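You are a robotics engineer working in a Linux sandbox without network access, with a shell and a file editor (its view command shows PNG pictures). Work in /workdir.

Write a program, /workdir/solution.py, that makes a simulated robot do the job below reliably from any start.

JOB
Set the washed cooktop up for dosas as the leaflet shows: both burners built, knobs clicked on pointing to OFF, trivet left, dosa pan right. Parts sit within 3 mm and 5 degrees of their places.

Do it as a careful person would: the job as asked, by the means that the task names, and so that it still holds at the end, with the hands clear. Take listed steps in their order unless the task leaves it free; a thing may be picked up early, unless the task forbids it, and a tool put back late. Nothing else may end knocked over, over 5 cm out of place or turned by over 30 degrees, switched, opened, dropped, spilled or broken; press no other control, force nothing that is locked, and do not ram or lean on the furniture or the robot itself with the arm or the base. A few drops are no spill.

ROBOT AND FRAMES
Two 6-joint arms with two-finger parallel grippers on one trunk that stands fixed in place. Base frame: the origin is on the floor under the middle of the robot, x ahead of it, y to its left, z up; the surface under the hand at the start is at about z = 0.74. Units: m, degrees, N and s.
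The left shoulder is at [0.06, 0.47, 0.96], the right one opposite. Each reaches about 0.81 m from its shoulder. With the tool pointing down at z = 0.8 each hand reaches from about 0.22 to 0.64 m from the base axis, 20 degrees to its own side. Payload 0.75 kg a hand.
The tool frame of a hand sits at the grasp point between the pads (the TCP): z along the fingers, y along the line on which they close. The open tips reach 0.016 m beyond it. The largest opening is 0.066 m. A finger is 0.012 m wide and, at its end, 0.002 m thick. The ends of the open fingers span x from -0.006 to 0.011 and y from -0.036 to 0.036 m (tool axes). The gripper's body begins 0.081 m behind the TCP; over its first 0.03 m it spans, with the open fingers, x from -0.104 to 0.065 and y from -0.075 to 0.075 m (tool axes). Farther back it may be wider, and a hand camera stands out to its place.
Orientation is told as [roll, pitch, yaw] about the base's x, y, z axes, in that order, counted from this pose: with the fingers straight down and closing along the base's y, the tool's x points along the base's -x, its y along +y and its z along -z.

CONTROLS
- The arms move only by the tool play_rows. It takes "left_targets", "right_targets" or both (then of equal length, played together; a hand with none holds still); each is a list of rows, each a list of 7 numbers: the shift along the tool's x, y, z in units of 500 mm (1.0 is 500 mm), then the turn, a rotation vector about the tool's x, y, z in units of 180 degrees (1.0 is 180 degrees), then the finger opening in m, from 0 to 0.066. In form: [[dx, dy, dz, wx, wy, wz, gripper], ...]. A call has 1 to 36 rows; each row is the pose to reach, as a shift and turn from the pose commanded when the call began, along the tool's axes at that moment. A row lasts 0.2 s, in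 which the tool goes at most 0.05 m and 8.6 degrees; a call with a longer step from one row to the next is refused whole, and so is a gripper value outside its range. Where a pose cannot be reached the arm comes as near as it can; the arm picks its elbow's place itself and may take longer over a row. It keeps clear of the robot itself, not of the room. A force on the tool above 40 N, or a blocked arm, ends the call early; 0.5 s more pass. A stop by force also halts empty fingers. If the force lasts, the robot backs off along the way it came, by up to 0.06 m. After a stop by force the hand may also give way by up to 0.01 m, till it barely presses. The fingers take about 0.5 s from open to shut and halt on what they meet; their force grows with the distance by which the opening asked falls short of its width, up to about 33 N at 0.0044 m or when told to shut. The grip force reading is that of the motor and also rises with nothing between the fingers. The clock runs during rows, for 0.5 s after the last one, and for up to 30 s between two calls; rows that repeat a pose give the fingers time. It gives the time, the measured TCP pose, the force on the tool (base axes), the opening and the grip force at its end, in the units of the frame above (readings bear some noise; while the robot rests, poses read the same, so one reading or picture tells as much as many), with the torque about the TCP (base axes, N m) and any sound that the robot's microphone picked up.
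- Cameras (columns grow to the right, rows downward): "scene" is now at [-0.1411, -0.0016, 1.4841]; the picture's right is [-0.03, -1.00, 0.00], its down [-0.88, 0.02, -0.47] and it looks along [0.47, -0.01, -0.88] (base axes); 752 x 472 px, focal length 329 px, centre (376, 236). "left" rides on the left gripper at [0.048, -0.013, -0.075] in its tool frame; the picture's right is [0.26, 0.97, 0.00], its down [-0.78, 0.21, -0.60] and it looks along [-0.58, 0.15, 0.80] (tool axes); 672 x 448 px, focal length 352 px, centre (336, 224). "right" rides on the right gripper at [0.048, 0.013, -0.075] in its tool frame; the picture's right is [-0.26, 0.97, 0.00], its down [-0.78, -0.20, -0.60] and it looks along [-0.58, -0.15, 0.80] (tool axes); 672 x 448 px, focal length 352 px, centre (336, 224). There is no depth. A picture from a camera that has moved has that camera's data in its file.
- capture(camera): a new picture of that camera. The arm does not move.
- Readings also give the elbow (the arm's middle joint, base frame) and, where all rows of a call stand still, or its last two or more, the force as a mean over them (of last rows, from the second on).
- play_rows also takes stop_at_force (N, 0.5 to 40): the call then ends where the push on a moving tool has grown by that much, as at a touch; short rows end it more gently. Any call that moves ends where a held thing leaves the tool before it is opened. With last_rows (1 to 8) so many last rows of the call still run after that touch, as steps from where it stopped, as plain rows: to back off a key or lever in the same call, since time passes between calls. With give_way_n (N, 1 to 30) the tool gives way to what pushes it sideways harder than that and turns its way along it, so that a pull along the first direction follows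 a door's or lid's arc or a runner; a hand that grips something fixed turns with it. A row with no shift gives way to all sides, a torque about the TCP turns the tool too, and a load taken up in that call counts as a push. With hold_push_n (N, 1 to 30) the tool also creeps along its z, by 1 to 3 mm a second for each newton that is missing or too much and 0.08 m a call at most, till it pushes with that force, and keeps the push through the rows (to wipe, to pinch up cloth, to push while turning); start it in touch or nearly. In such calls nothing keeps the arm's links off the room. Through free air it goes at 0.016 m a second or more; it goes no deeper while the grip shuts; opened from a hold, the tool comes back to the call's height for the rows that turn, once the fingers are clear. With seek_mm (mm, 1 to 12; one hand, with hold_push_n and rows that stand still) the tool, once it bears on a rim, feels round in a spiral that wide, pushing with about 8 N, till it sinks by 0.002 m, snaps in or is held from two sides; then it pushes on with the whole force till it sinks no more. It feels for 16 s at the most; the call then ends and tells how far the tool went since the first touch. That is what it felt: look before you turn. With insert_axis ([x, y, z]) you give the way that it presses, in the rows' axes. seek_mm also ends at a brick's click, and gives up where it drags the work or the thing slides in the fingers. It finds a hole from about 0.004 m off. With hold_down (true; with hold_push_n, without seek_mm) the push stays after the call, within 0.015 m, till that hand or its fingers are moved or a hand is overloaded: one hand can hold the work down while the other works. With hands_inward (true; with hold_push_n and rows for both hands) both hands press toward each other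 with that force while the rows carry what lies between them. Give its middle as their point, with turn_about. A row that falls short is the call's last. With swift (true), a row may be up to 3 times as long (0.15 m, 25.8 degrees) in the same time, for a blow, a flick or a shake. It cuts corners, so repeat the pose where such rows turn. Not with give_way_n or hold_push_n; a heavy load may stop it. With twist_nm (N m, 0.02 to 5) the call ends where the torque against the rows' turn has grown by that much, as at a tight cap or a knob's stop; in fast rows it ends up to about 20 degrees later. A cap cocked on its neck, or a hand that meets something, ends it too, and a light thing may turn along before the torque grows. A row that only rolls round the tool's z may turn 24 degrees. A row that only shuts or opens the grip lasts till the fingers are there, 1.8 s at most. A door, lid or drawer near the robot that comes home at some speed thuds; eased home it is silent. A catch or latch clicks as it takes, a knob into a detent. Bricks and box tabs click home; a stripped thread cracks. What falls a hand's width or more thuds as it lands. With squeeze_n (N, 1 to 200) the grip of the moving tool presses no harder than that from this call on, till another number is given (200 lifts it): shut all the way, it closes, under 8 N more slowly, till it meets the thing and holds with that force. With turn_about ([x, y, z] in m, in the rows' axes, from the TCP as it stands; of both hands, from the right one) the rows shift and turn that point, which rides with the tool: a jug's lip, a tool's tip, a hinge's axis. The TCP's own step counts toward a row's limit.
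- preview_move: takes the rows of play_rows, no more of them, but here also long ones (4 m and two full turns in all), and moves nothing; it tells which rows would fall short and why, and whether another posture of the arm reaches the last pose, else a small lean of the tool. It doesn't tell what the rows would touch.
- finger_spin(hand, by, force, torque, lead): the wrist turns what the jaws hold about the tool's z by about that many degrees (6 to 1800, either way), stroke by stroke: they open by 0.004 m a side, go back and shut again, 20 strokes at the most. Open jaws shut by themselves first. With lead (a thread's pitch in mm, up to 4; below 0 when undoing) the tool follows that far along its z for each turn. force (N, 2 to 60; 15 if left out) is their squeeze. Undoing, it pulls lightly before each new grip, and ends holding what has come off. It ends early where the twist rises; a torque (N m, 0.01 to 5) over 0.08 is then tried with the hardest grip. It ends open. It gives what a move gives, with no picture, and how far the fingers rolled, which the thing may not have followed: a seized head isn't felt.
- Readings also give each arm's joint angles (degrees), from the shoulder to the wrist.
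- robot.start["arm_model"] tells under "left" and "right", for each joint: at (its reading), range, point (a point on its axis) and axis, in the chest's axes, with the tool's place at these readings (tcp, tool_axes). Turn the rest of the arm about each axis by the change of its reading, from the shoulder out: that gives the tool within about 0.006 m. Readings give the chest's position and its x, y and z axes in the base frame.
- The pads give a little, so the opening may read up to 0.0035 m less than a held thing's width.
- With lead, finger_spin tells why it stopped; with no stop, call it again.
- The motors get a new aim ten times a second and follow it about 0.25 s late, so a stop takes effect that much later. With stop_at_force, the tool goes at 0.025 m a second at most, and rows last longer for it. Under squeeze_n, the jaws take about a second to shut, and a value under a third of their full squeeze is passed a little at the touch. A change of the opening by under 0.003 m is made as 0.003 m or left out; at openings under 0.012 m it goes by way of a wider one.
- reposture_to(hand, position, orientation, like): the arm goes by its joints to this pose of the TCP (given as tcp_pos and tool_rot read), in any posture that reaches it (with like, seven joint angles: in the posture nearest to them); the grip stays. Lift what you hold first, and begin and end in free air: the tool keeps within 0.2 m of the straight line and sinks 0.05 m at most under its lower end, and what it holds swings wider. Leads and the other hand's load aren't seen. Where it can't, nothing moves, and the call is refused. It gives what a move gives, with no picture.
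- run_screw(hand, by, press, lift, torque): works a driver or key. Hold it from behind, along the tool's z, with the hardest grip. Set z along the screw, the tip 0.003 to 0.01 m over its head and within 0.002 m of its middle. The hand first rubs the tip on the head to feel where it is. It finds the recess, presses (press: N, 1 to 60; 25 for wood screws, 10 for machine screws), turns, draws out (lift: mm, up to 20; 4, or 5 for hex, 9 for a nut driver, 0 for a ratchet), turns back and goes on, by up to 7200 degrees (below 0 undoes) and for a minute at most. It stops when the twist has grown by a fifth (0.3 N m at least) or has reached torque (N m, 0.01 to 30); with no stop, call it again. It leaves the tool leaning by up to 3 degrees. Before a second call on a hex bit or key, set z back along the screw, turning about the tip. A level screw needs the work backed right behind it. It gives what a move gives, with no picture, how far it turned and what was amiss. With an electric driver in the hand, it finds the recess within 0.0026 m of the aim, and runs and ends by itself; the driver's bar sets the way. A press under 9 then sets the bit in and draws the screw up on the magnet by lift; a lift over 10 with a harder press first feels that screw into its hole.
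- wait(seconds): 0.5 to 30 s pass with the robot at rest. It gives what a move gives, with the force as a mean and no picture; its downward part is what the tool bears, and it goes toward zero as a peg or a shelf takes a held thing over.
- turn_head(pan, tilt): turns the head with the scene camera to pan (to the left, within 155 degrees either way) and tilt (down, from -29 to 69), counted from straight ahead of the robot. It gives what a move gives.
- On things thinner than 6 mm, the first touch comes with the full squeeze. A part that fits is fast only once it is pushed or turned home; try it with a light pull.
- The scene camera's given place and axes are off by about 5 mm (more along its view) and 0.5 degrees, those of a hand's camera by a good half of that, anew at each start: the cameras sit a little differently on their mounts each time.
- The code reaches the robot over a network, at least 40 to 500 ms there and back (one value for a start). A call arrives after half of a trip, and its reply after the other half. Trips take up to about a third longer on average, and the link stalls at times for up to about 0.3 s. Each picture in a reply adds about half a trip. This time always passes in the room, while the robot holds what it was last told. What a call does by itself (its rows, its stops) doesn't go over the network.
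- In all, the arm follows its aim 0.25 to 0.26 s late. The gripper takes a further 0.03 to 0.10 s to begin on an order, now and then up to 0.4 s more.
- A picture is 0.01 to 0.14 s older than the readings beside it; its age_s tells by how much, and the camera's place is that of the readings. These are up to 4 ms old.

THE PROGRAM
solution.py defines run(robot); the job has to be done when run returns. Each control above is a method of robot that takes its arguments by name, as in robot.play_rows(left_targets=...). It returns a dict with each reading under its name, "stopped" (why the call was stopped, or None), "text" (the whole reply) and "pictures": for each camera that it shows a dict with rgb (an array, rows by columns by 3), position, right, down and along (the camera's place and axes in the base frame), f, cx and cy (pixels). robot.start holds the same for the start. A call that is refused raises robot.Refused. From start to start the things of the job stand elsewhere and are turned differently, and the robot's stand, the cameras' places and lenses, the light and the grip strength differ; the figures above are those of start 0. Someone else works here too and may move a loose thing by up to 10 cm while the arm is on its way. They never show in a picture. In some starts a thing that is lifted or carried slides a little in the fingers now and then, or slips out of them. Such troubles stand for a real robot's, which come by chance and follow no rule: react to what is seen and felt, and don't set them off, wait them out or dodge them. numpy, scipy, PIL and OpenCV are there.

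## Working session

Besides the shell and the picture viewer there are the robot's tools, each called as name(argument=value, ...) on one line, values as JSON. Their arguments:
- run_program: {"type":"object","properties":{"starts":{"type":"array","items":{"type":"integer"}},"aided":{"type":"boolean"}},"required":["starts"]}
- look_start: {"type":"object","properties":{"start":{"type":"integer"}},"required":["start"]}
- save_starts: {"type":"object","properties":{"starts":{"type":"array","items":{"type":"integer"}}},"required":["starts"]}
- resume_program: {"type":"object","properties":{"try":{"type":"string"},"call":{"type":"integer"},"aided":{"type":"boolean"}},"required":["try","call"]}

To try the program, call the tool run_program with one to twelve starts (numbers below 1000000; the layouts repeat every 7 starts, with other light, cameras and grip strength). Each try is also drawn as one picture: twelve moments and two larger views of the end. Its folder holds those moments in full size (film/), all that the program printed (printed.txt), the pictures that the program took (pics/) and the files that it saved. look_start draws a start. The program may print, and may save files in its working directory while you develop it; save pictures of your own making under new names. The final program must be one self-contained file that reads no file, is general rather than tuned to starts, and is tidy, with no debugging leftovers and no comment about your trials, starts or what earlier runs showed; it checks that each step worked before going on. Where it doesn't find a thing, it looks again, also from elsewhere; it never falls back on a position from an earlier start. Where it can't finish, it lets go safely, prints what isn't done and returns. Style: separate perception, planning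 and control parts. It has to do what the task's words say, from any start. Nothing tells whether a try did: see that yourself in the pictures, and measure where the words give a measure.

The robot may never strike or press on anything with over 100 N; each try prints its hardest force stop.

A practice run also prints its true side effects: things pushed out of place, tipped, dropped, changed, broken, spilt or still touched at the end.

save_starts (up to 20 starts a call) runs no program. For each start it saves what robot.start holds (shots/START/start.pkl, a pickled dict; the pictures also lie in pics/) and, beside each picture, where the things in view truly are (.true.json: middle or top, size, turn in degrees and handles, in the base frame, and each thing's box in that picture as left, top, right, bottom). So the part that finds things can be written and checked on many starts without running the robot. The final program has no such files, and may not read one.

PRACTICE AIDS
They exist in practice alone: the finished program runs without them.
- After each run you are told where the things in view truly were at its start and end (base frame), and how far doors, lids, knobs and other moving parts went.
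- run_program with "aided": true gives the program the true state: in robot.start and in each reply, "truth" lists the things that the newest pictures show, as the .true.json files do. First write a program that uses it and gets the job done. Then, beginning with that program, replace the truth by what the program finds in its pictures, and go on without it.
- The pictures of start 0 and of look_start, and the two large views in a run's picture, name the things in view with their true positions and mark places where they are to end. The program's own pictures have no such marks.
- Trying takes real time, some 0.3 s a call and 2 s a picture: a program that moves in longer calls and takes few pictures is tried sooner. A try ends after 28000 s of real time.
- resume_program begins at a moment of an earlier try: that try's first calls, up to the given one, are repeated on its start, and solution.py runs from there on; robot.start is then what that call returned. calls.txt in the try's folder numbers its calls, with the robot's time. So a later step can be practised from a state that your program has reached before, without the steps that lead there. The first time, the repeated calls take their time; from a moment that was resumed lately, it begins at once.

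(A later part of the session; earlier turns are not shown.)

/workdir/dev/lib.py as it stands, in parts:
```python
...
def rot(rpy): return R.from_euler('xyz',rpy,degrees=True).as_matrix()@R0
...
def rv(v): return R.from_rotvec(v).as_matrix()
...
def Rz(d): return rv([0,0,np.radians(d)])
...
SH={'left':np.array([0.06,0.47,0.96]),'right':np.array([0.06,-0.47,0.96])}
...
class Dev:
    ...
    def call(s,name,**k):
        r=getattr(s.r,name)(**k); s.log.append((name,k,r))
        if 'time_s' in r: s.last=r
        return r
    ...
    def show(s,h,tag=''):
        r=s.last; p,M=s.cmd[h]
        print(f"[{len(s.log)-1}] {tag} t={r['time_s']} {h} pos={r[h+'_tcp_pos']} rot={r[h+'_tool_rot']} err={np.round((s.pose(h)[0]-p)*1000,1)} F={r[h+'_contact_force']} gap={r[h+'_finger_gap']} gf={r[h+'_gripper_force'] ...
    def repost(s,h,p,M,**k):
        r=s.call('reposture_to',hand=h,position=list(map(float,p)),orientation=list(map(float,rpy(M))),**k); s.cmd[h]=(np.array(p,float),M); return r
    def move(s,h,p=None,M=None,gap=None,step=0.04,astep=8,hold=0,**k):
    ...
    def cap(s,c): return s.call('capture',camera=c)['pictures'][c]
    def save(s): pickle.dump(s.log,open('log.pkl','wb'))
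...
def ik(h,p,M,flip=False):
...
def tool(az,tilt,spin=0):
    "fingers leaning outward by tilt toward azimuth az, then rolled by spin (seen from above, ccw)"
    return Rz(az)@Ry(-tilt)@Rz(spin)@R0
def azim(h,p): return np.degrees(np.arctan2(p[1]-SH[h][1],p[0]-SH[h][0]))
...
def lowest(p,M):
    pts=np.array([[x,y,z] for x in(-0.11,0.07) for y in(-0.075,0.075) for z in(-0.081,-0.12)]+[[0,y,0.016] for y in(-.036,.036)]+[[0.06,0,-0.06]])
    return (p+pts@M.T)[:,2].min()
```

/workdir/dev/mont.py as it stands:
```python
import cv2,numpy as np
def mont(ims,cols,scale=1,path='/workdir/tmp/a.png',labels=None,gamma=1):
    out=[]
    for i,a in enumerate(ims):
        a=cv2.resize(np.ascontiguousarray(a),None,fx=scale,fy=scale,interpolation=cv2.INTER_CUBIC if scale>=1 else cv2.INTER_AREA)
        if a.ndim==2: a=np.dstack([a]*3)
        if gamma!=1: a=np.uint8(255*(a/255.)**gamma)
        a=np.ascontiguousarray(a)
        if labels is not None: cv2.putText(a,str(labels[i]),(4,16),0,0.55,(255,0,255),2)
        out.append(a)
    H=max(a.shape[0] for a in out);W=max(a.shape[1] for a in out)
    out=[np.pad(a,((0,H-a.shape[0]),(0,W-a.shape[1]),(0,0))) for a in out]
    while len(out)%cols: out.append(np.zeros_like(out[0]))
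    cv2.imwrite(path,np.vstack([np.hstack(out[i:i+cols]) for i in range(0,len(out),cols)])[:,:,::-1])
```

View /workdir/tmp/a.png

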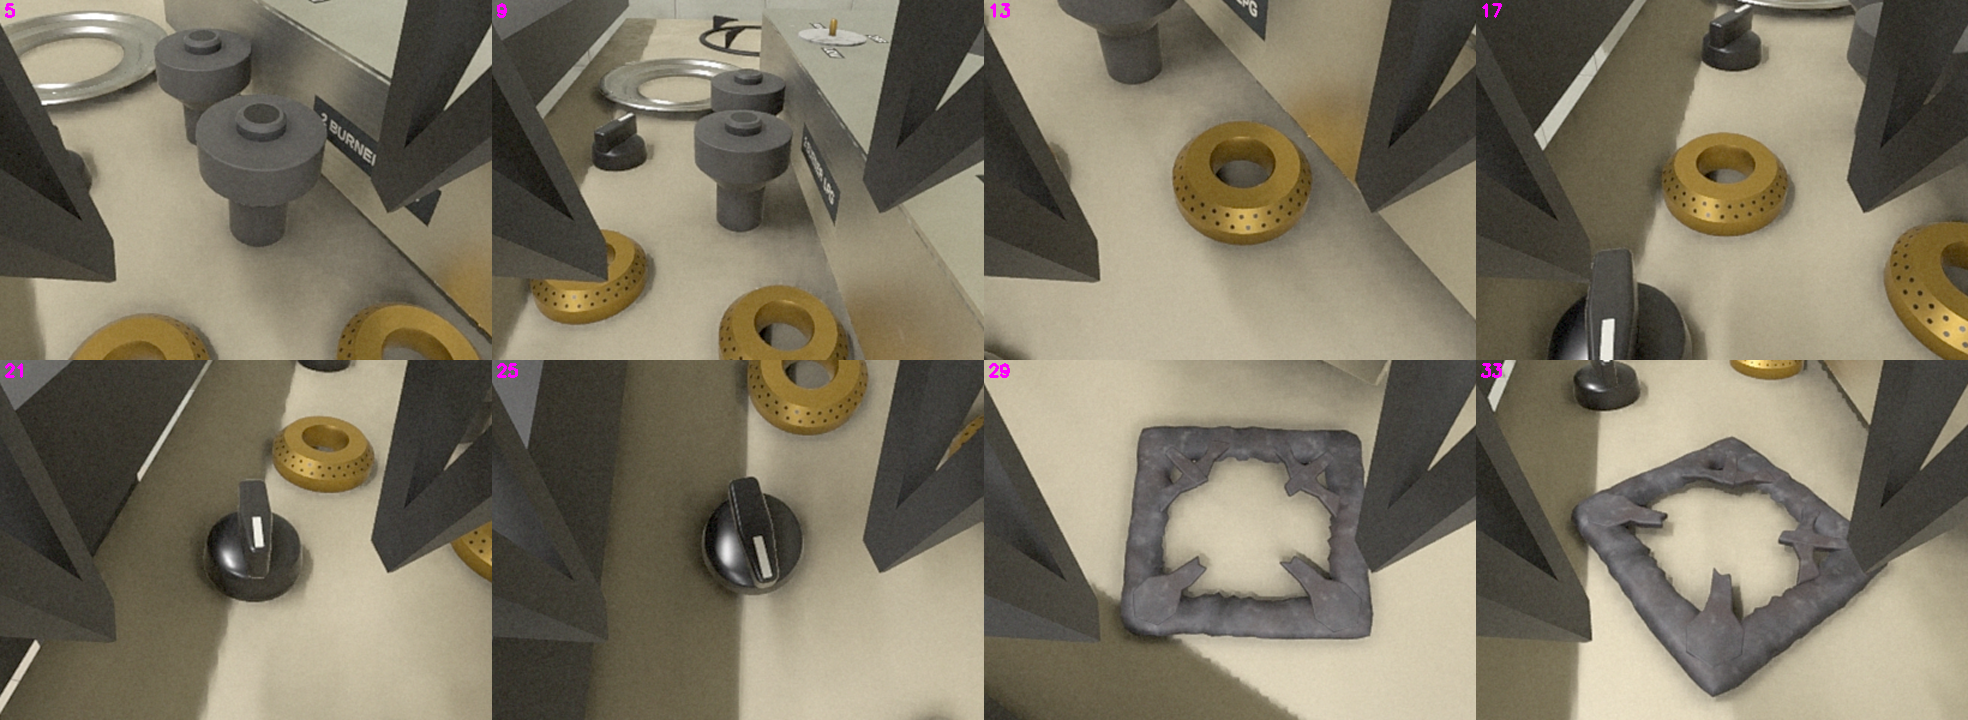

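View /workdir/tmp/b.png

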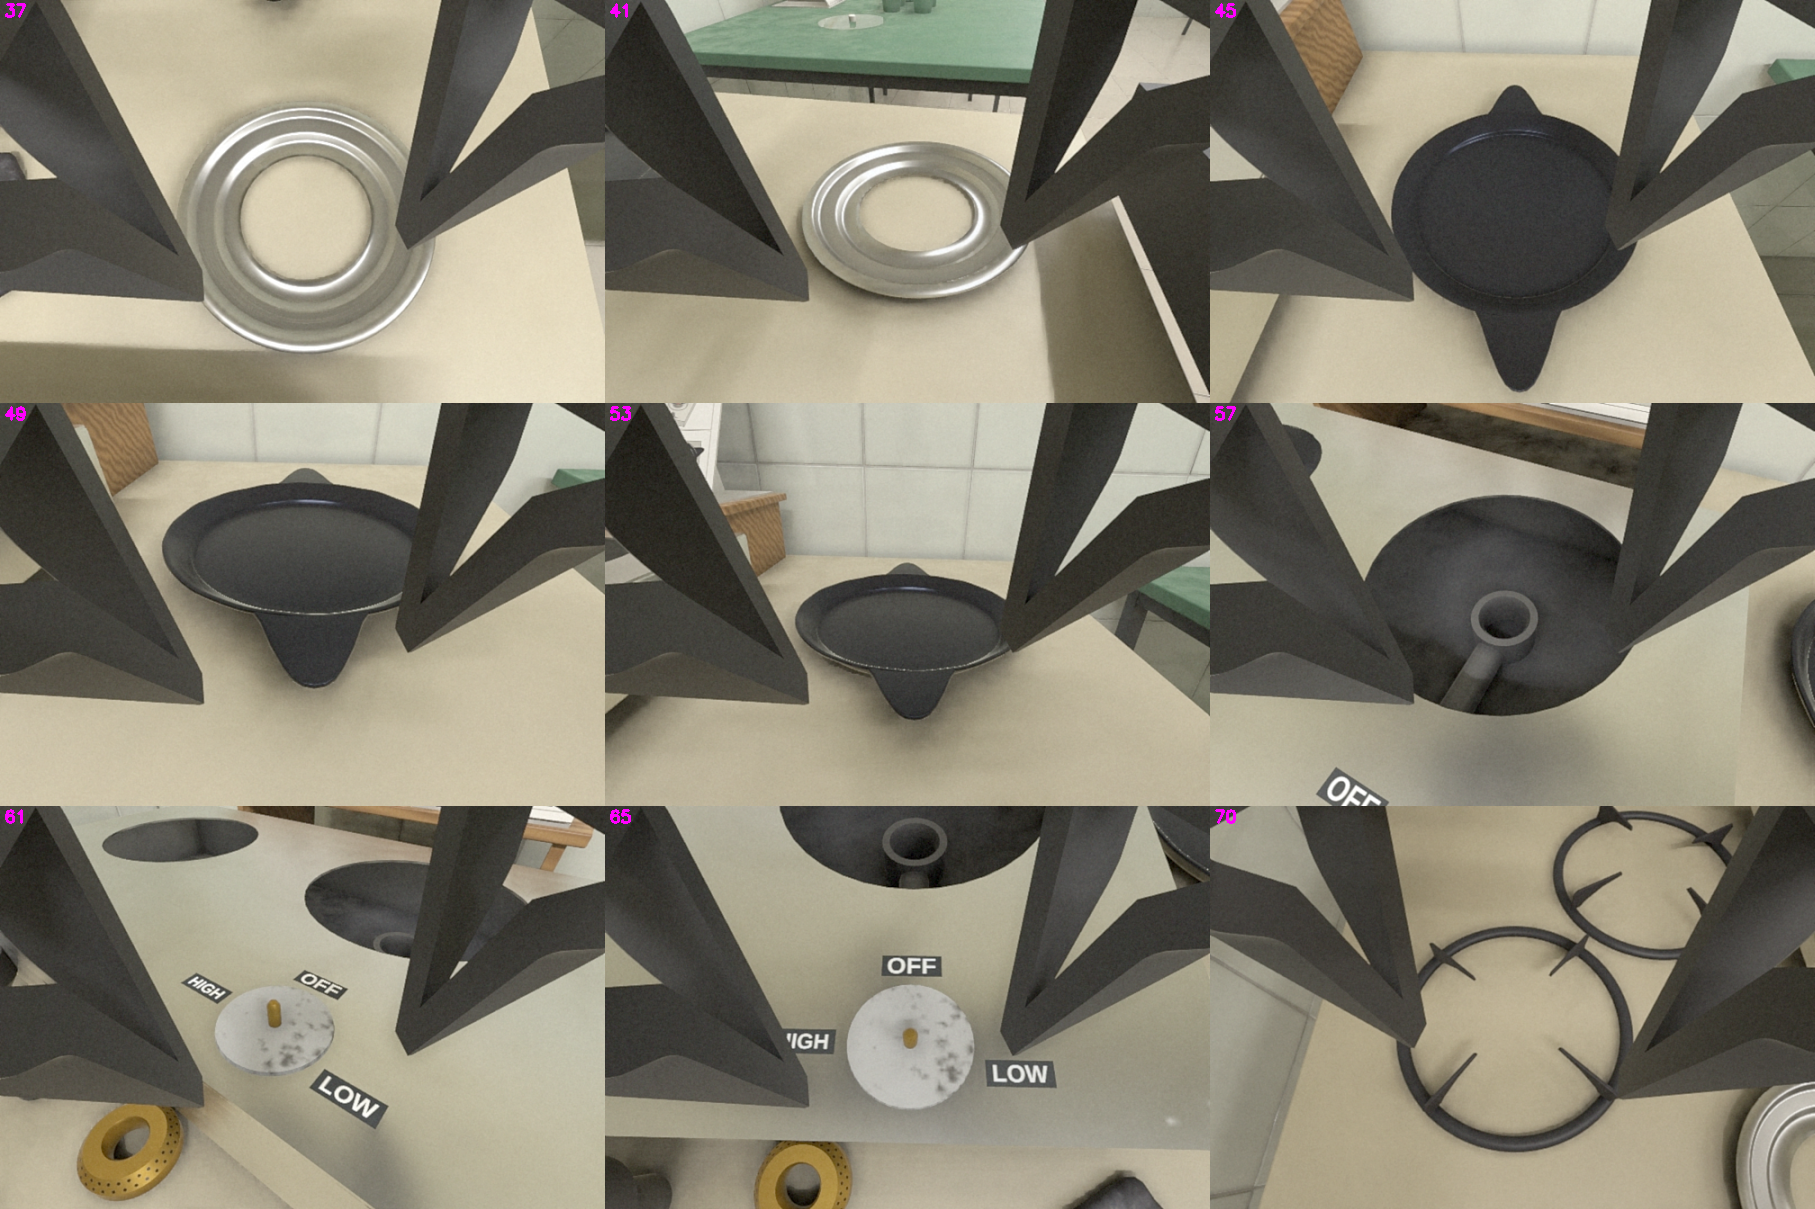

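View /workdir/tmp/c.png

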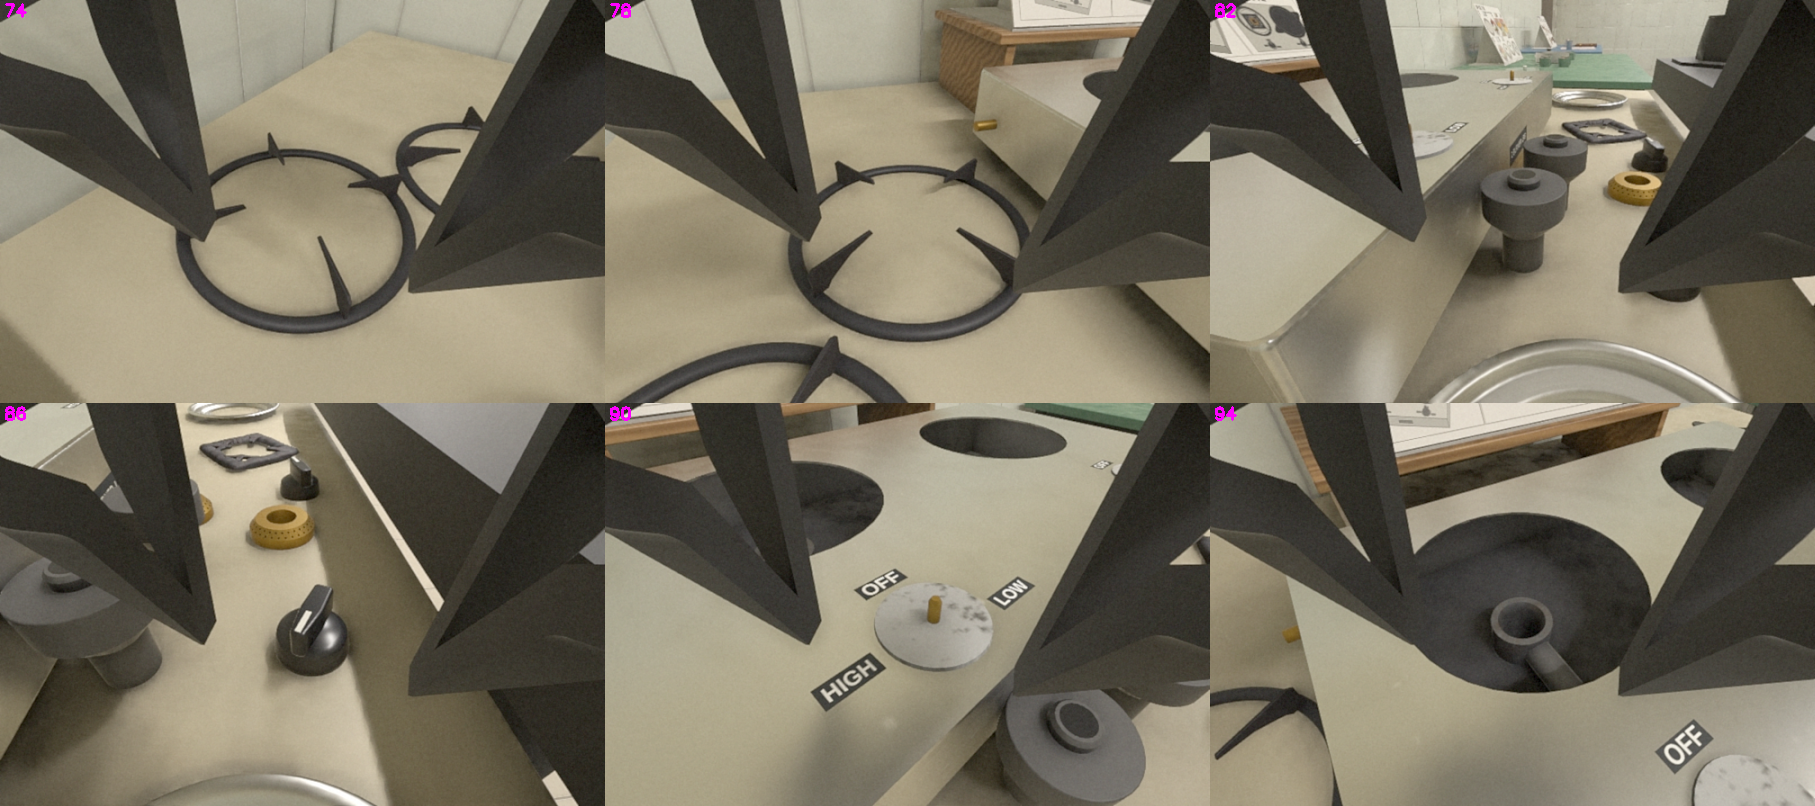

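```bash
cd /workdir
python3 -c "
import sys; sys.path.insert(0,'dev')
from lib import *; from mont import *
S=[pickle.load(open(f'shots/{i}/start.pkl','rb')) for i in range(14)]
A=[]
for h in SH:
  m=np.mean([cv2.cvtColor(s['pictures'][h]['rgb'],cv2.COLOR_RGB2GRAY)<60 for s in S],0)
  A.append(np.uint8(m*255))
mont(A+[S[i]['pictures'][h]['rgb'] for i in (3,7) for h in SH],2,1,gamma=0.6)
"
```

```text
(no output)
```

View /workdir/tmp/a.png

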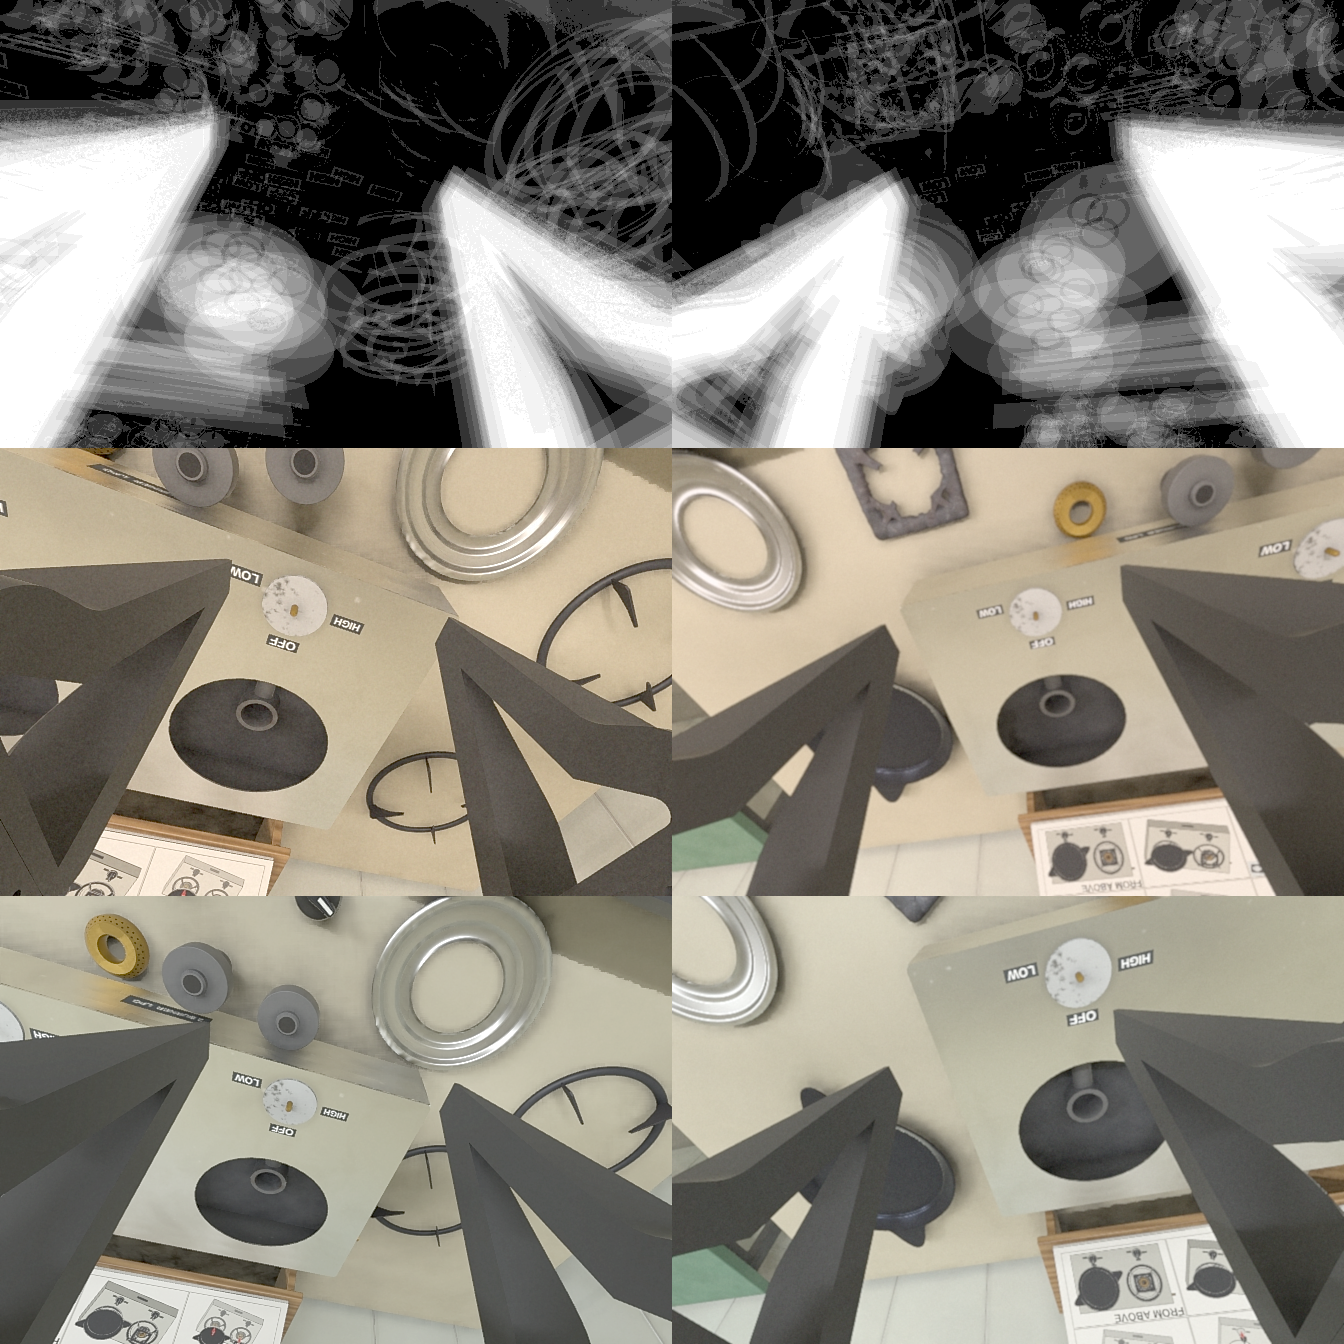

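```bash
cd /workdir; cat > solution.py <<'EOF'
import sys; sys.path.insert(0,'/workdir/dev')
from lib import *
def run(robot):
    d=Dev(robot)
    for h,s in (('left',1),('right',-1)): d.repost(h,[0.35,0.40*s,1.05],rot([0,0,0]))
    d.call('turn_head',pan=0,tilt=55); d.cap('scene')
    for h,s in (('left',1),('right',-1)):
        d.repost(h,[0.35,0.70*s,1.15],tool(30*s,50,0)) if h=='left' else d.repost(h,[0.6,-0.5,1.15],tool(0,60,0))
        for g in (0.066,0.055,0.04,0.025,0.012,0.0,0.066):
            d.move(h,gap=g,hold=2); d.cap(h); d.show(h)
        yb=-0.055+0.14*s
        az=azim(h,(0.6,yb))
        def go(p,M,rp=False):
            j=ik(h,p,M)
            if j is None or lowest(np.array(p),M)<0.84: print('skip',p); return
            if rp: d.repost(h,p,M,like=list(map(float,j)))
            d.move(h,p,M,hold=1); d.show(h); d.cap(h)
        base=np.array([0.47,yb+0.03*s,0.93]); M=tool(az,5,-15*s)
        go(base,M,True)
        u=Rz(az)@[1,0,0]; v=Rz(az)@[0,1,0]; w=np.array([0,0,1.])
        for e in (v,-v,u,-u,w,-w):
            go(base+0.02*e,M); go(base,M)
        for k in range(1,5): go(base+v*0.002*k,M)
        for k in range(3,-2,-1): go(base+v*0.002*k,M)
        for sp in (30,75,30,-15,-60,-100): go(base,tool(az,5,sp*s))
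        go(base-0.05*u,tool(az,-15,0),True)
        go([0.42,yb,0.87],tool(az,0,30*s))
        go([0.42,yb,0.90],tool(az,0,30*s))
        go([0.55,yb+0.03*s,0.95],tool(az,25,0))
        go([0.55,yb+0.03*s,0.90],tool(az,25,0))
        go([0.58,yb+0.02*s,0.95],tool(az,30,80*s))
        go([0.60,yb,0.95],tool(az,35,160*s))
        go([0.60,yb,0.90],tool(az,35,160*s))
        go([0.50,-0.055,0.95],tool(azim(h,(0.5,-0.055)),30,160*s))
        go([0.45,-0.055,0.95],tool(azim(h,(0.45,-0.055)),25,0),True)
        d.repost(h,[0.35,0.40*s,1.05],rot([0,0,0]))
    d.save()
EOF
```

```text
(no output)
```

run_program(starts=[0,8])

```text
start 0: the program ran to its end; ended at 175 s after 192 calls; force stops 0; side effects: none; picture: runs/007_start0/film.png
truly, at the start (base frame, m): burner cup middle [0.351, 0.064, 0.777], turned -77.0 degrees; washed drip tray middle [0.29, 0.222, 0.747], turned -92.0 degrees; brass burner crown middle [0.352, -0.121, 0.748], turned -120.0 degrees; washed pan support middle [0.586, 0.337, 0.755], turned -59.0 degrees; burner cup middle [0.34, -0.023, 0.776], turned -108.0 degrees; washed drip tray middle [0.32, -0.55, 0.747], turned -99.0 degrees; brass burner crown middle [0.257, -0.075, 0.748], turned -92.0 degrees; washed pan support middle [0.412, 0.473, 0.755], turned -39.0 degrees; washed trivet middle [0.291, -0.299, 0.745], turned -61.0 degrees; washed dosa pan middle [0.672, -0.513, 0.753], turned 2.0 degrees; cooktop knob middle [0.249, 0.061, 0.756], turned -30.0 degrees; cooktop knob middle [0.232, -0.158, 0.756], turned -165.0 degrees
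truly, at the end (base frame, m): burner cup middle [0.351, 0.064, 0.777], turned -77.0 degrees; washed drip tray middle [0.29, 0.222, 0.747], turned -92.0 degrees; brass burner crown middle [0.352, -0.121, 0.748], turned -120.0 degrees; washed pan support middle [0.586, 0.337, 0.755], turned -59.0 degrees; burner cup middle [0.34, -0.023, 0.776], turned -108.0 degrees; washed drip tray middle [0.32, -0.55, 0.747], turned -99.0 degrees; brass burner crown middle [0.257, -0.075, 0.748], turned -92.0 degrees; washed pan support middle [0.412, 0.473, 0.755], turned -39.0 degrees; washed trivet middle [0.291, -0.299, 0.745], turned -61.0 degrees; washed dosa pan middle [0.672, -0.513, 0.753], turned 2.0 degrees; cooktop knob middle [0.249, 0.061, 0.756], turned -30.0 degrees; cooktop knob middle [0.232, -0.158, 0.756], turned -165.0 degrees
 -2.4] gap=0.0655 gf=0.2 stop=None
[156]  t=133.7 right pos=[0.4659, -0.2265, 0.9148] rot=[-1.0, -2.7, 42.0] err=[ -5.    0.3 -15.2] F=[0.3, 1.8, -1.7] gap=0.0655 gf=0.0 stop=None
[158]  t=136.1 right pos=[0.4659, -0.2265, 0.9152] rot=[1.3, -2.6, -2.6] err=[ -4.1  -1.5 -14.8] F=[-0.3, 1.0, -2.0] gap=0.0655 gf=0.1 stop=None
[160]  t=138.4 right pos=[0.4669, -0.2268, 0.9154] rot=[2.9, -1.1, -47.7] err=[ -3.1  -1.8 -14.6] F=[0.5, 0.7, -1.4] gap=0.0655 gf=0.0 stop=None
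[162]  t=140.7 right pos=[0.4655, -0.2266, 0.9156] rot=[1.3, -2.5, -3.2] err=[ -4.5  -1.6 -14.4] F=[0.5, 1.0, -1.3] gap=0.0655 gf=0.0 stop=None
[164]  t=143.1 right pos=[0.4674, -0.2264, 0.9161] rot=[-1.1, -3.1, 41.6] err=[ -2.6  -1.4 -13.9] F=[4.0, 2.1, -0.8] gap=0.0655 gf=0.1 stop=None
[166]  t=145.4 right pos=[0.4663, -0.2266, 0.9163] rot=[-2.7, -1.4, 87.1] err=[ -3.7  -1.6 -13.7] F=[1.2, 1.5, -1.6] gap=0.0655 gf=0.0 stop=None
[168]  t=147.8 right pos=[0.4661, -0.227, 0.9165] rot=[-2.8, 0.7, 126.8] err=[ -3.9  -2.  -13.5] F=[-2.4, -0.4, -2.8] gap=0.0655 gf=0.1 stop=None
[171]  t=151.2 right pos=[0.4216, -0.2482, 0.9226] rot=[0.0, 15.9, 27.5] err=[-3.8 -0.5 -7.4] F=[-6.3, -4.2, -0.7] gap=0.0655 gf=0.1 stop=None
[173]  t=153.3 right pos=[0.4197, -0.1986, 0.8612] rot=[-0.8, 1.1, -3.2] err=[-0.3 -3.6 -8.8] F=[5.1, 2.0, 1.1] gap=0.0655 gf=0.0 stop=None
[175]  t=154.6 right pos=[0.4159, -0.2013, 0.8812] rot=[-1.8, 2.2, -3.3] err=[ -4.1  -6.3 -18.8] F=[0.6, -0.5, -4.5] gap=0.0655 gf=0.0 stop=None
[177]  t=156.7 right pos=[0.5423, -0.2268, 0.9327] rot=[0.0, -22.4, 26.8] err=[ -7.7  -1.8 -17.3] F=[-4.7, -1.0, -1.7] gap=0.0655 gf=0.1 stop=None
[179]  t=158.2 right pos=[0.5462, -0.2248, 0.8959] rot=[0.0, -24.2, 26.9] err=[-3.8  0.2 -4.1] F=[-0.2, 1.0, 3.2] gap=0.0655 gf=0.0 stop=None
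[181]  t=161.5 right pos=[0.5749, -0.2158, 0.9384] rot=[27.9, -4.8, -53.8] err=[ -5.1  -0.8 -11.6] F=[-7.1, -3.8, -1.3] gap=0.0655 gf=0.0 stop=None
[183]  t=164.8 right pos=[0.598, -0.1994, 0.9386] rot=[13.1, 31.1, -129.5] err=[ -2.   -4.4 -11.4] F=[-5.3, -3.7, 0.7] gap=0.0655 gf=0.0 stop=None
[185]  t=166.3 right pos=[0.5997, -0.1983, 0.8933] rot=[13.4, 31.7, -129.3] err=[-0.3 -3.3 -6.7] F=[2.3, -0.3, 2.6] gap=0.0655 gf=0.0 stop=None
[187]  t=168.5 right pos=[0.4979, -0.0572, 0.9329] rot=[10.3, 26.3, -114.3] err=[ -2.1  -2.2 -17.1] F=[-5.1, -6.7, -1.0] gap=0.0655 gf=0.1 stop=None
[190]  t=172.7 right pos=[0.4504, -0.0585, 0.9283] rot=[0.1, -22.6, 45.8] err=[  0.4  -3.5 -21.7] F=[6.7, 7.3, -0.8] gap=0.0655 gf=0.0 stop=None

start 8: the program ran to its end; ended at 169 s after 192 calls; force stops 0; side effects: none; picture: runs/007_start8/film.png
truly, at the start (base frame, m): burner cup middle [0.344, 0.085, 0.776], turned -83.0 degrees; washed drip tray middle [0.289, 0.223, 0.747], turned -90.0 degrees; brass burner crown middle [0.353, -0.101, 0.748], turned -107.0 degrees; washed pan support middle [0.608, 0.325, 0.755], turned -50.0 degrees; burner cup middle [0.347, -0.003, 0.776], turned -85.0 degrees; washed drip tray middle [0.308, -0.495, 0.747], turned -98.0 degrees; brass burner crown middle [0.241, -0.068, 0.748], turned -107.0 degrees; washed pan support middle [0.329, 0.466, 0.755], turned -42.0 degrees; washed trivet middle [0.339, -0.311, 0.745], turned -91.0 degrees; washed dosa pan middle [0.62, -0.458, 0.753], turned -3.0 degrees; cooktop knob middle [0.235, 0.076, 0.756], turned -50.0 degrees; cooktop knob middle [0.351, -0.191, 0.756], turned -138.0 degrees
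truly, at the end (base frame, m): burner cup middle [0.344, 0.085, 0.776], turned -83.0 degrees; washed drip tray middle [0.289, 0.223, 0.747], turned -90.0 degrees; brass burner crown middle [0.353, -0.101, 0.748], turned -107.0 degrees; washed pan support middle [0.608, 0.325, 0.755], turned -50.0 degrees; burner cup middle [0.347, -0.003, 0.776], turned -85.0 degrees; washed drip tray middle [0.308, -0.495, 0.747], turned -98.0 degrees; brass burner crown middle [0.241, -0.068, 0.748], turned -107.0 degrees; washed pan support middle [0.329, 0.466, 0.755], turned -42.0 degrees; washed trivet middle [0.339, -0.311, 0.745], turned -91.0 degrees; washed dosa pan middle [0.62, -0.458, 0.753], turned -3.0 degrees; cooktop knob middle [0.235, 0.076, 0.756], turned -50.0 degrees; cooktop knob middle [0.351, -0.191, 0.756], turned -138.0 degrees
.5] gap=0.0659 gf=0.0 stop=None
[156]  t=129.2 right pos=[0.4652, -0.2269, 0.9148] rot=[-0.8, -2.7, 41.9] err=[ -5.7  -0.1 -15.2] F=[0.0, 0.5, -1.3] gap=0.0659 gf=0.1 stop=None
[158]  t=131.4 right pos=[0.4664, -0.2266, 0.9152] rot=[1.4, -2.8, -2.6] err=[ -3.6  -1.6 -14.8] F=[0.1, -0.5, -1.5] gap=0.0659 gf=0.1 stop=None
[160]  t=133.8 right pos=[0.4667, -0.2268, 0.9156] rot=[3.0, -1.1, -47.6] err=[ -3.3  -1.8 -14.4] F=[1.0, 0.1, -1.1] gap=0.0659 gf=0.1 stop=None
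[162]  t=136.0 right pos=[0.466, -0.2271, 0.9157] rot=[1.3, -2.6, -3.3] err=[ -4.   -2.1 -14.3] F=[2.1, 1.0, -1.7] gap=0.0659 gf=0.1 stop=None
[164]  t=138.2 right pos=[0.4665, -0.2266, 0.9162] rot=[-0.9, -3.0, 41.5] err=[ -3.5  -1.6 -13.8] F=[2.4, 1.5, -0.3] gap=0.0659 gf=0.0 stop=None
[166]  t=140.5 right pos=[0.4664, -0.2267, 0.9164] rot=[-2.8, -1.5, 86.9] err=[ -3.6  -1.7 -13.6] F=[1.7, 2.7, -0.1] gap=0.0659 gf=0.1 stop=None
[168]  t=142.7 right pos=[0.4666, -0.227, 0.9166] rot=[-3.1, 0.7, 126.6] err=[ -3.4  -2.  -13.4] F=[-5.3, -2.2, -1.4] gap=0.0659 gf=0.0 stop=None
[171]  t=146.2 right pos=[0.4214, -0.2491, 0.9228] rot=[-0.1, 16.1, 27.5] err=[-4.  -1.4 -7.2] F=[-8.6, -5.2, -0.7] gap=0.0659 gf=0.1 stop=None
[173]  t=148.3 right pos=[0.4183, -0.1978, 0.8579] rot=[-1.2, 1.4, -3.0] err=[ -1.7  -2.8 -12.1] F=[7.7, 5.1, -1.2] gap=0.0659 gf=0.0 stop=None
[175]  t=149.5 right pos=[0.4151, -0.2005, 0.8825] rot=[-1.8, 2.0, -3.1] err=[ -4.9  -5.5 -17.5] F=[0.1, -0.7, -4.0] gap=0.0659 gf=0.0 stop=None
[177]  t=151.6 right pos=[0.5442, -0.2274, 0.9328] rot=[0.1, -22.7, 26.6] err=[ -5.8  -2.4 -17.2] F=[-6.3, -2.0, -1.9] gap=0.0659 gf=0.1 stop=None
[179]  t=153.0 right pos=[0.5482, -0.225, 0.894] rot=[0.1, -24.3, 26.8] err=[-1.8  0.  -6. ] F=[0.7, 1.8, 3.6] gap=0.0659 gf=0.1 stop=None
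[181]  t=156.4 right pos=[0.5749, -0.2157, 0.9377] rot=[28.0, -4.7, -53.6] err=[ -5.1  -0.7 -12.3] F=[-9.4, -5.1, -1.6] gap=0.0659 gf=0.1 stop=None
[183]  t=159.7 right pos=[0.5964, -0.1999, 0.9368] rot=[12.7, 30.8, -129.5] err=[ -3.6  -4.9 -13.2] F=[-10.7, -5.7, -0.4] gap=0.0659 gf=0.0 stop=None
[185]  t=161.1 right pos=[0.5994, -0.1974, 0.8943] rot=[13.1, 31.6, -129.3] err=[-0.6 -2.4 -5.7] F=[1.5, 0.3, 3.9] gap=0.0659 gf=0.0 stop=None
[187]  t=163.1 right pos=[0.4956, -0.0583, 0.9311] rot=[10.4, 26.1, -114.2] err=[ -4.4  -3.3 -18.9] F=[-5.9, -5.4, -2.5] gap=0.0659 gf=0.0 stop=None
[190]  t=167.3 right pos=[0.4505, -0.0578, 0.9289] rot=[0.2, -22.7, 45.9] err=[  0.5  -2.8 -21.1] F=[5.7, 6.5, -1.0] gap=0.0659 gf=0.1 stop=None
```

```bash
ls /workdir/runs
```

```text
002_start6
003_start0
004_start0
005_start0
006_start0
007_start0
007_start8
```

```bash
cd /workdir; cat >> dev/lib.py <<'EOF'
def replay(L):
    "commanded poses along a log (no stops)"
    cmd={h:(np.array(L[0][2][h+'_tcp_pos']),rot(L[0][2][h+'_tool_rot'])) for h in SH}; out=[]
    for n,k,r in L:
        if n=='reposture_to': cmd[k['hand']]=(np.array(k['position']),rot(k['orientation']))
        if n=='play_rows':
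            for h in SH:
                if h+'_targets' in k:
                    q=np.array(k[h+'_targets'][-1]); p,M=cmd[h]; cmd[h]=(p+M@q[:3]*0.5,M@rv(q[3:6]*np.pi))
        out.append(dict(cmd))
    return out
EOF
python3 -c "
import sys; sys.path.insert(0,'dev')
from lib import *; from mont import *
np.set_printoptions(suppress=True,linewidth=200,precision=2)
L=pickle.load(open('runs/007_start0/log.pkl','rb')); C=replay(L); h='left'; jp=None
for i,(n,k,r) in enumerate(L[:97]):
    if n in('play_rows','reposture_to') and i>17:
        j=ik(h,r[h+'_tcp_pos'],rot(r[h+'_tool_rot'])); jc=ik(h,*C[i][h]); s=[0,1,3,4,5,6]
        print(i,n[:4],'dcmd',(jc-jp)[s] if jp is not None else '','err',(j-jc)[s],r[h+'_contact_force']); jp=jc
print(L[21][2].keys()); print(L[20][2]['text'])
ims=[r['pictures'][k['camera']]['rgb'] for n,k,r in L if n=='capture']
mont(ims[1:7]+ims[47:53],4,0.65,gamma=0.6)
"
```

```text
18 play dcmd  err [ 0.01  0.62  0.59  0.26 -0.01 -0.46] [3.9, 2.0, 2.9]
20 repo dcmd [ 85.33  62.95 -51.69 -15.64  31.87  10.53] err [ 0.08  0.33  1.39  0.07 -0.26 -0.21] [-10.3, 8.8, -1.8]
21 play dcmd [0. 0. 0. 0. 0. 0.] err [ 0.07  0.37  1.34  0.07 -0.25 -0.22] [-10.4, 8.5, -1.8]
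23 play dcmd [-2.18 -0.38  0.68  0.19 -0.31 -2.21] err [ 0.15  0.84  0.46 -0.22  0.11  0.41] [-1.0, 0.7, 1.0]
25 play dcmd [ 2.18  0.38 -0.68 -0.19  0.31  2.21] err [-0.04  0.37  1.07  0.06  0.12 -0.23] [-8.9, 8.0, -1.2]
27 play dcmd [ 2.16  0.58 -1.02 -0.19  0.46  2.19] err [ 0.11  0.32  1.3   0.1   0.03 -0.18] [-9.8, 9.8, -2.5]
29 play dcmd [-2.16 -0.58  1.02  0.19 -0.46 -2.19] err [ 0.08  0.82  0.42 -0.15  0.1   0.44] [4.4, -3.1, 1.6]
31 play dcmd [-0.2   5.33 -9.55  0.02  4.22 -0.24] err [ 0.29  0.18  1.75 -0.11 -0.29  0.53] [-12.3, 10.2, -1.0]
33 play dcmd [ 0.2  -5.33  9.55 -0.02 -4.22  0.24] err [ 0.06  1.87  0.43 -0.09 -0.05  0.3 ] [11.8, -10.8, -0.4]
35 play dcmd [ 0.22 -4.62  8.02 -0.03 -3.4   0.26] err [-0.18  1.91  0.34 -0.06 -0.   -0.05] [10.6, -8.5, -0.8]
37 play dcmd [-0.22  4.62 -8.02  0.03  3.4  -0.26] err [ 0.06  0.26  1.35 -0.07 -0.07  0.2 ] [-10.3, 8.7, -2.1]
39 play dcmd [ 0.   -0.46 -3.03  0.01  3.49 -0.03] err [ 0.07  0.87  1.13 -0.15  0.03  0.21] [-7.2, 6.2, -3.8]
41 play dcmd [ 0.    0.46  3.03 -0.01 -3.49  0.03] err [ 0.09  0.32  0.35 -0.14  0.04  0.25] [2.3, -2.7, 2.7]
43 play dcmd [ 0.    0.72  2.58 -0.01 -3.31  0.03] err [ 0.07  0.45  0.08 -0.14  0.2   0.24] [2.1, -2.3, 3.0]
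45 play dcmd [ 0.   -0.72 -2.58  0.01  3.31 -0.03] err [ 0.06  1.19  1.57 -0.1  -0.41  0.2 ] [-5.6, 4.7, -3.1]
47 play dcmd [-0.22 -0.05  0.08  0.02 -0.04 -0.22] err [ 0.28  1.29  1.32 -0.12 -0.26  0.42] [-6.9, 4.4, -3.1]
49 play dcmd [-0.22 -0.05  0.08  0.02 -0.04 -0.22] err [ 0.27  1.28  1.24 -0.11 -0.27  0.41] [-5.4, 4.6, -2.0]
51 play dcmd [-0.22 -0.04  0.08  0.02 -0.03 -0.22] err [ 0.29  1.39  1.04 -0.12 -0.18  0.43] [-1.0, 1.3, -2.3]
53 play dcmd [-0.22 -0.04  0.07  0.02 -0.03 -0.22] err [ 0.27  1.33  1.04 -0.11 -0.22  0.41] [1.3, -1.3, -1.9]
55 play dcmd [ 0.22  0.04 -0.07 -0.02  0.03  0.22] err [ 0.04  1.27  1.11 -0.09 -0.23  0.18] [-2.5, 1.4, -1.5]
57 play dcmd [ 0.22  0.04 -0.08 -0.02  0.03  0.22] err [-0.17  1.29  1.   -0.11  0.05 -0.03] [-4.3, 3.2, -2.3]
59 play dcmd [ 0.22  0.05 -0.08 -0.02  0.04  0.22] err [-0.27  1.24  1.   -0.09  0.11 -0.23] [-5.1, 6.1, -3.1]
61 play dcmd [ 0.22  0.05 -0.08 -0.02  0.04  0.22] err [-0.21  1.16  1.12 -0.07 -0.03 -0.18] [-5.2, 5.1, -2.2]
63 play dcmd [ 0.22  0.05 -0.09 -0.02  0.04  0.22] err [-0.23  1.06  1.2  -0.04 -0.12 -0.2 ] [-2.6, 2.7, -1.9]
65 play dcmd [-0.22 -0.05  0.09  0.02 -0.04 44.78] err [ 0.    1.16  0.74 -0.11 -0.18 -0.22] [3.1, -2.3, -0.5]
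67 play dcmd [ 0.  0.  0.  0.  0. 45.] err [-0.    1.18  0.69  0.02 -0.11 -0.24] [3.2, -1.7, -0.1]
69 play dcmd [  0.   0.   0.  -0.  -0. -45.] err [ 0.01  1.16  0.6  -0.19  0.11  0.7 ] [-0.6, 0.3, -0.7]
71 play dcmd [  0.   0.   0.   0.   0. -45.] err [ 0.04  1.14  0.6  -0.06  0.31  0.27] [-1.8, 0.9, 0.1]
73 play dcmd [  0.   0.   0.   0.  -0. -45.] err [ 0.02  1.12  0.59 -0.09  0.1   0.47] [0.7, -1.5, 0.0]
75 play dcmd [  0.   0.   0.  -0.   0. -40.] err [-0.    1.15  0.51 -0.01  0.38  0.47] [-5.3, 2.8, -1.4]
77 repo dcmd [-0.2   5.17 -8.1   1.91 22.84 99.81] err [ 0.23  0.45  1.21 -0.17 -0.45 -0.34] [-8.4, 7.2, -1.3]
78 play dcmd [0. 0. 0. 0. 0. 0.] err [ 0.22  0.47  1.16 -0.15 -0.41 -0.26] [-7.9, 7.3, -1.9]
80 play dcmd [  6.05  -1.9   13.79  -1.42 -26.82  35.96] err [-0.09  1.72  0.1   0.25 -0.04 -0.28] [8.4, -8.6, -1.9]
82 play dcmd [ 0.   -1.65 -2.92  0.    4.56 -0.  ] err [-0.13  1.8   1.43  0.31 -0.3  -0.34] [-0.3, 0.5, -4.1]
84 play dcmd [-10.93  -2.74  -1.21  -0.25 -21.05 -40.84] err [ 0.03  1.63  1.81 -0.26  0.16  0.54] [0.0, -0.2, -5.0]
86 play dcmd [ 0.    2.29  5.68 -0.03 -7.97  0.05] err [ 0.01  0.02  0.49 -0.14  0.49  0.36] [0.8, -1.0, 2.3]
88 play dcmd [ -1.01   1.65 -11.13   0.59   4.48  78.75] err [ 0.18  0.59  0.9   0.19  0.44 -0.47] [-12.6, 8.3, -1.5]
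90 play dcmd [ 0.5   3.88 -5.24 -0.31 -3.64 80.61] err [-0.29  0.14  1.97 -0.06 -0.15  0.  ] [-11.8, 9.8, -0.6]
92 play dcmd [ 0.    2.02  5.91 -0.   -7.94  0.  ] err [-0.19  0.43  0.13 -0.15  0.4   0.12] [2.3, -0.6, 3.9]
94 repo dcmd [  17.91    5.67  -23.64    0.     27.96 -160.  ] err [-0.21  0.76  0.93 -0.09  0.21  0.47] [-11.4, 16.1, -2.9]
95 play dcmd [0. 0. 0. 0. 0. 0.] err [-0.19  0.96  0.45 -0.1   0.49  0.49] [-11.3, 15.7, -3.7]
dict_keys(['stopped', 'text', 'time_s', 'left_tcp_pos', 'left_tool_rot', 'left_contact_force', 'left_mean force', 'left_wrist_torque', 'left_finger_gap', 'left_gripper_force', 'left_joint angles', 'left_elbow', 'right_tcp_pos', 'right_tool_rot', 'right_contact_force', 'right_mean force', 'right_wrist_torque', 'right_finger_gap', 'right_gripper_force', 'right_joint angles', 'right_elbow', "left joints allow a turn about the tool's z of", 'chest position', 'chest axes', 'head pan, tilt', 'pictures'])
time_s: 21.4
left_tcp_pos: [0.4655, 0.1176, 0.9194]
left_tool_rot: [1.0, -3.4, -50.8]
left_contact_force: [-10.3, 8.8, -1.8]
left_wrist_torque: [-0.06, 0.03, -0.06]
left_finger_gap: 0.0659
left_gripper_force: 0.1
left_joint angles: [41.1, 37.1, 0.0, 61.5, -0.4, 78.0, -9.6]
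left_elbow: [0.2319, 0.32, 1.163]
right_tcp_pos: [0.3492, -0.3993, 1.0438]
right_tool_rot: [-0.2, 1.2, 0.1]
right_contact_force: [3.3, 0.9, 0.5]
right_wrist_torque: [0.01, -0.03, -0.01]
right_finger_gap: 0.0659
right_gripper_force: 0.1
right_joint angles: [13.7, -10.6, 0.0, 105.0, 0.1, 87.0, 13.6]
right_elbow: [0.0629, -0.4689, 1.2659]
chest position: [-0.0, -0.0001, 0.9601]
chest axes: [[1.0, -0.0001, 0.0], [0.0001, 1.0, 0.0], [0.0, 0.0, 1.0]]
head pan, tilt: [0.0, 55.0]
```

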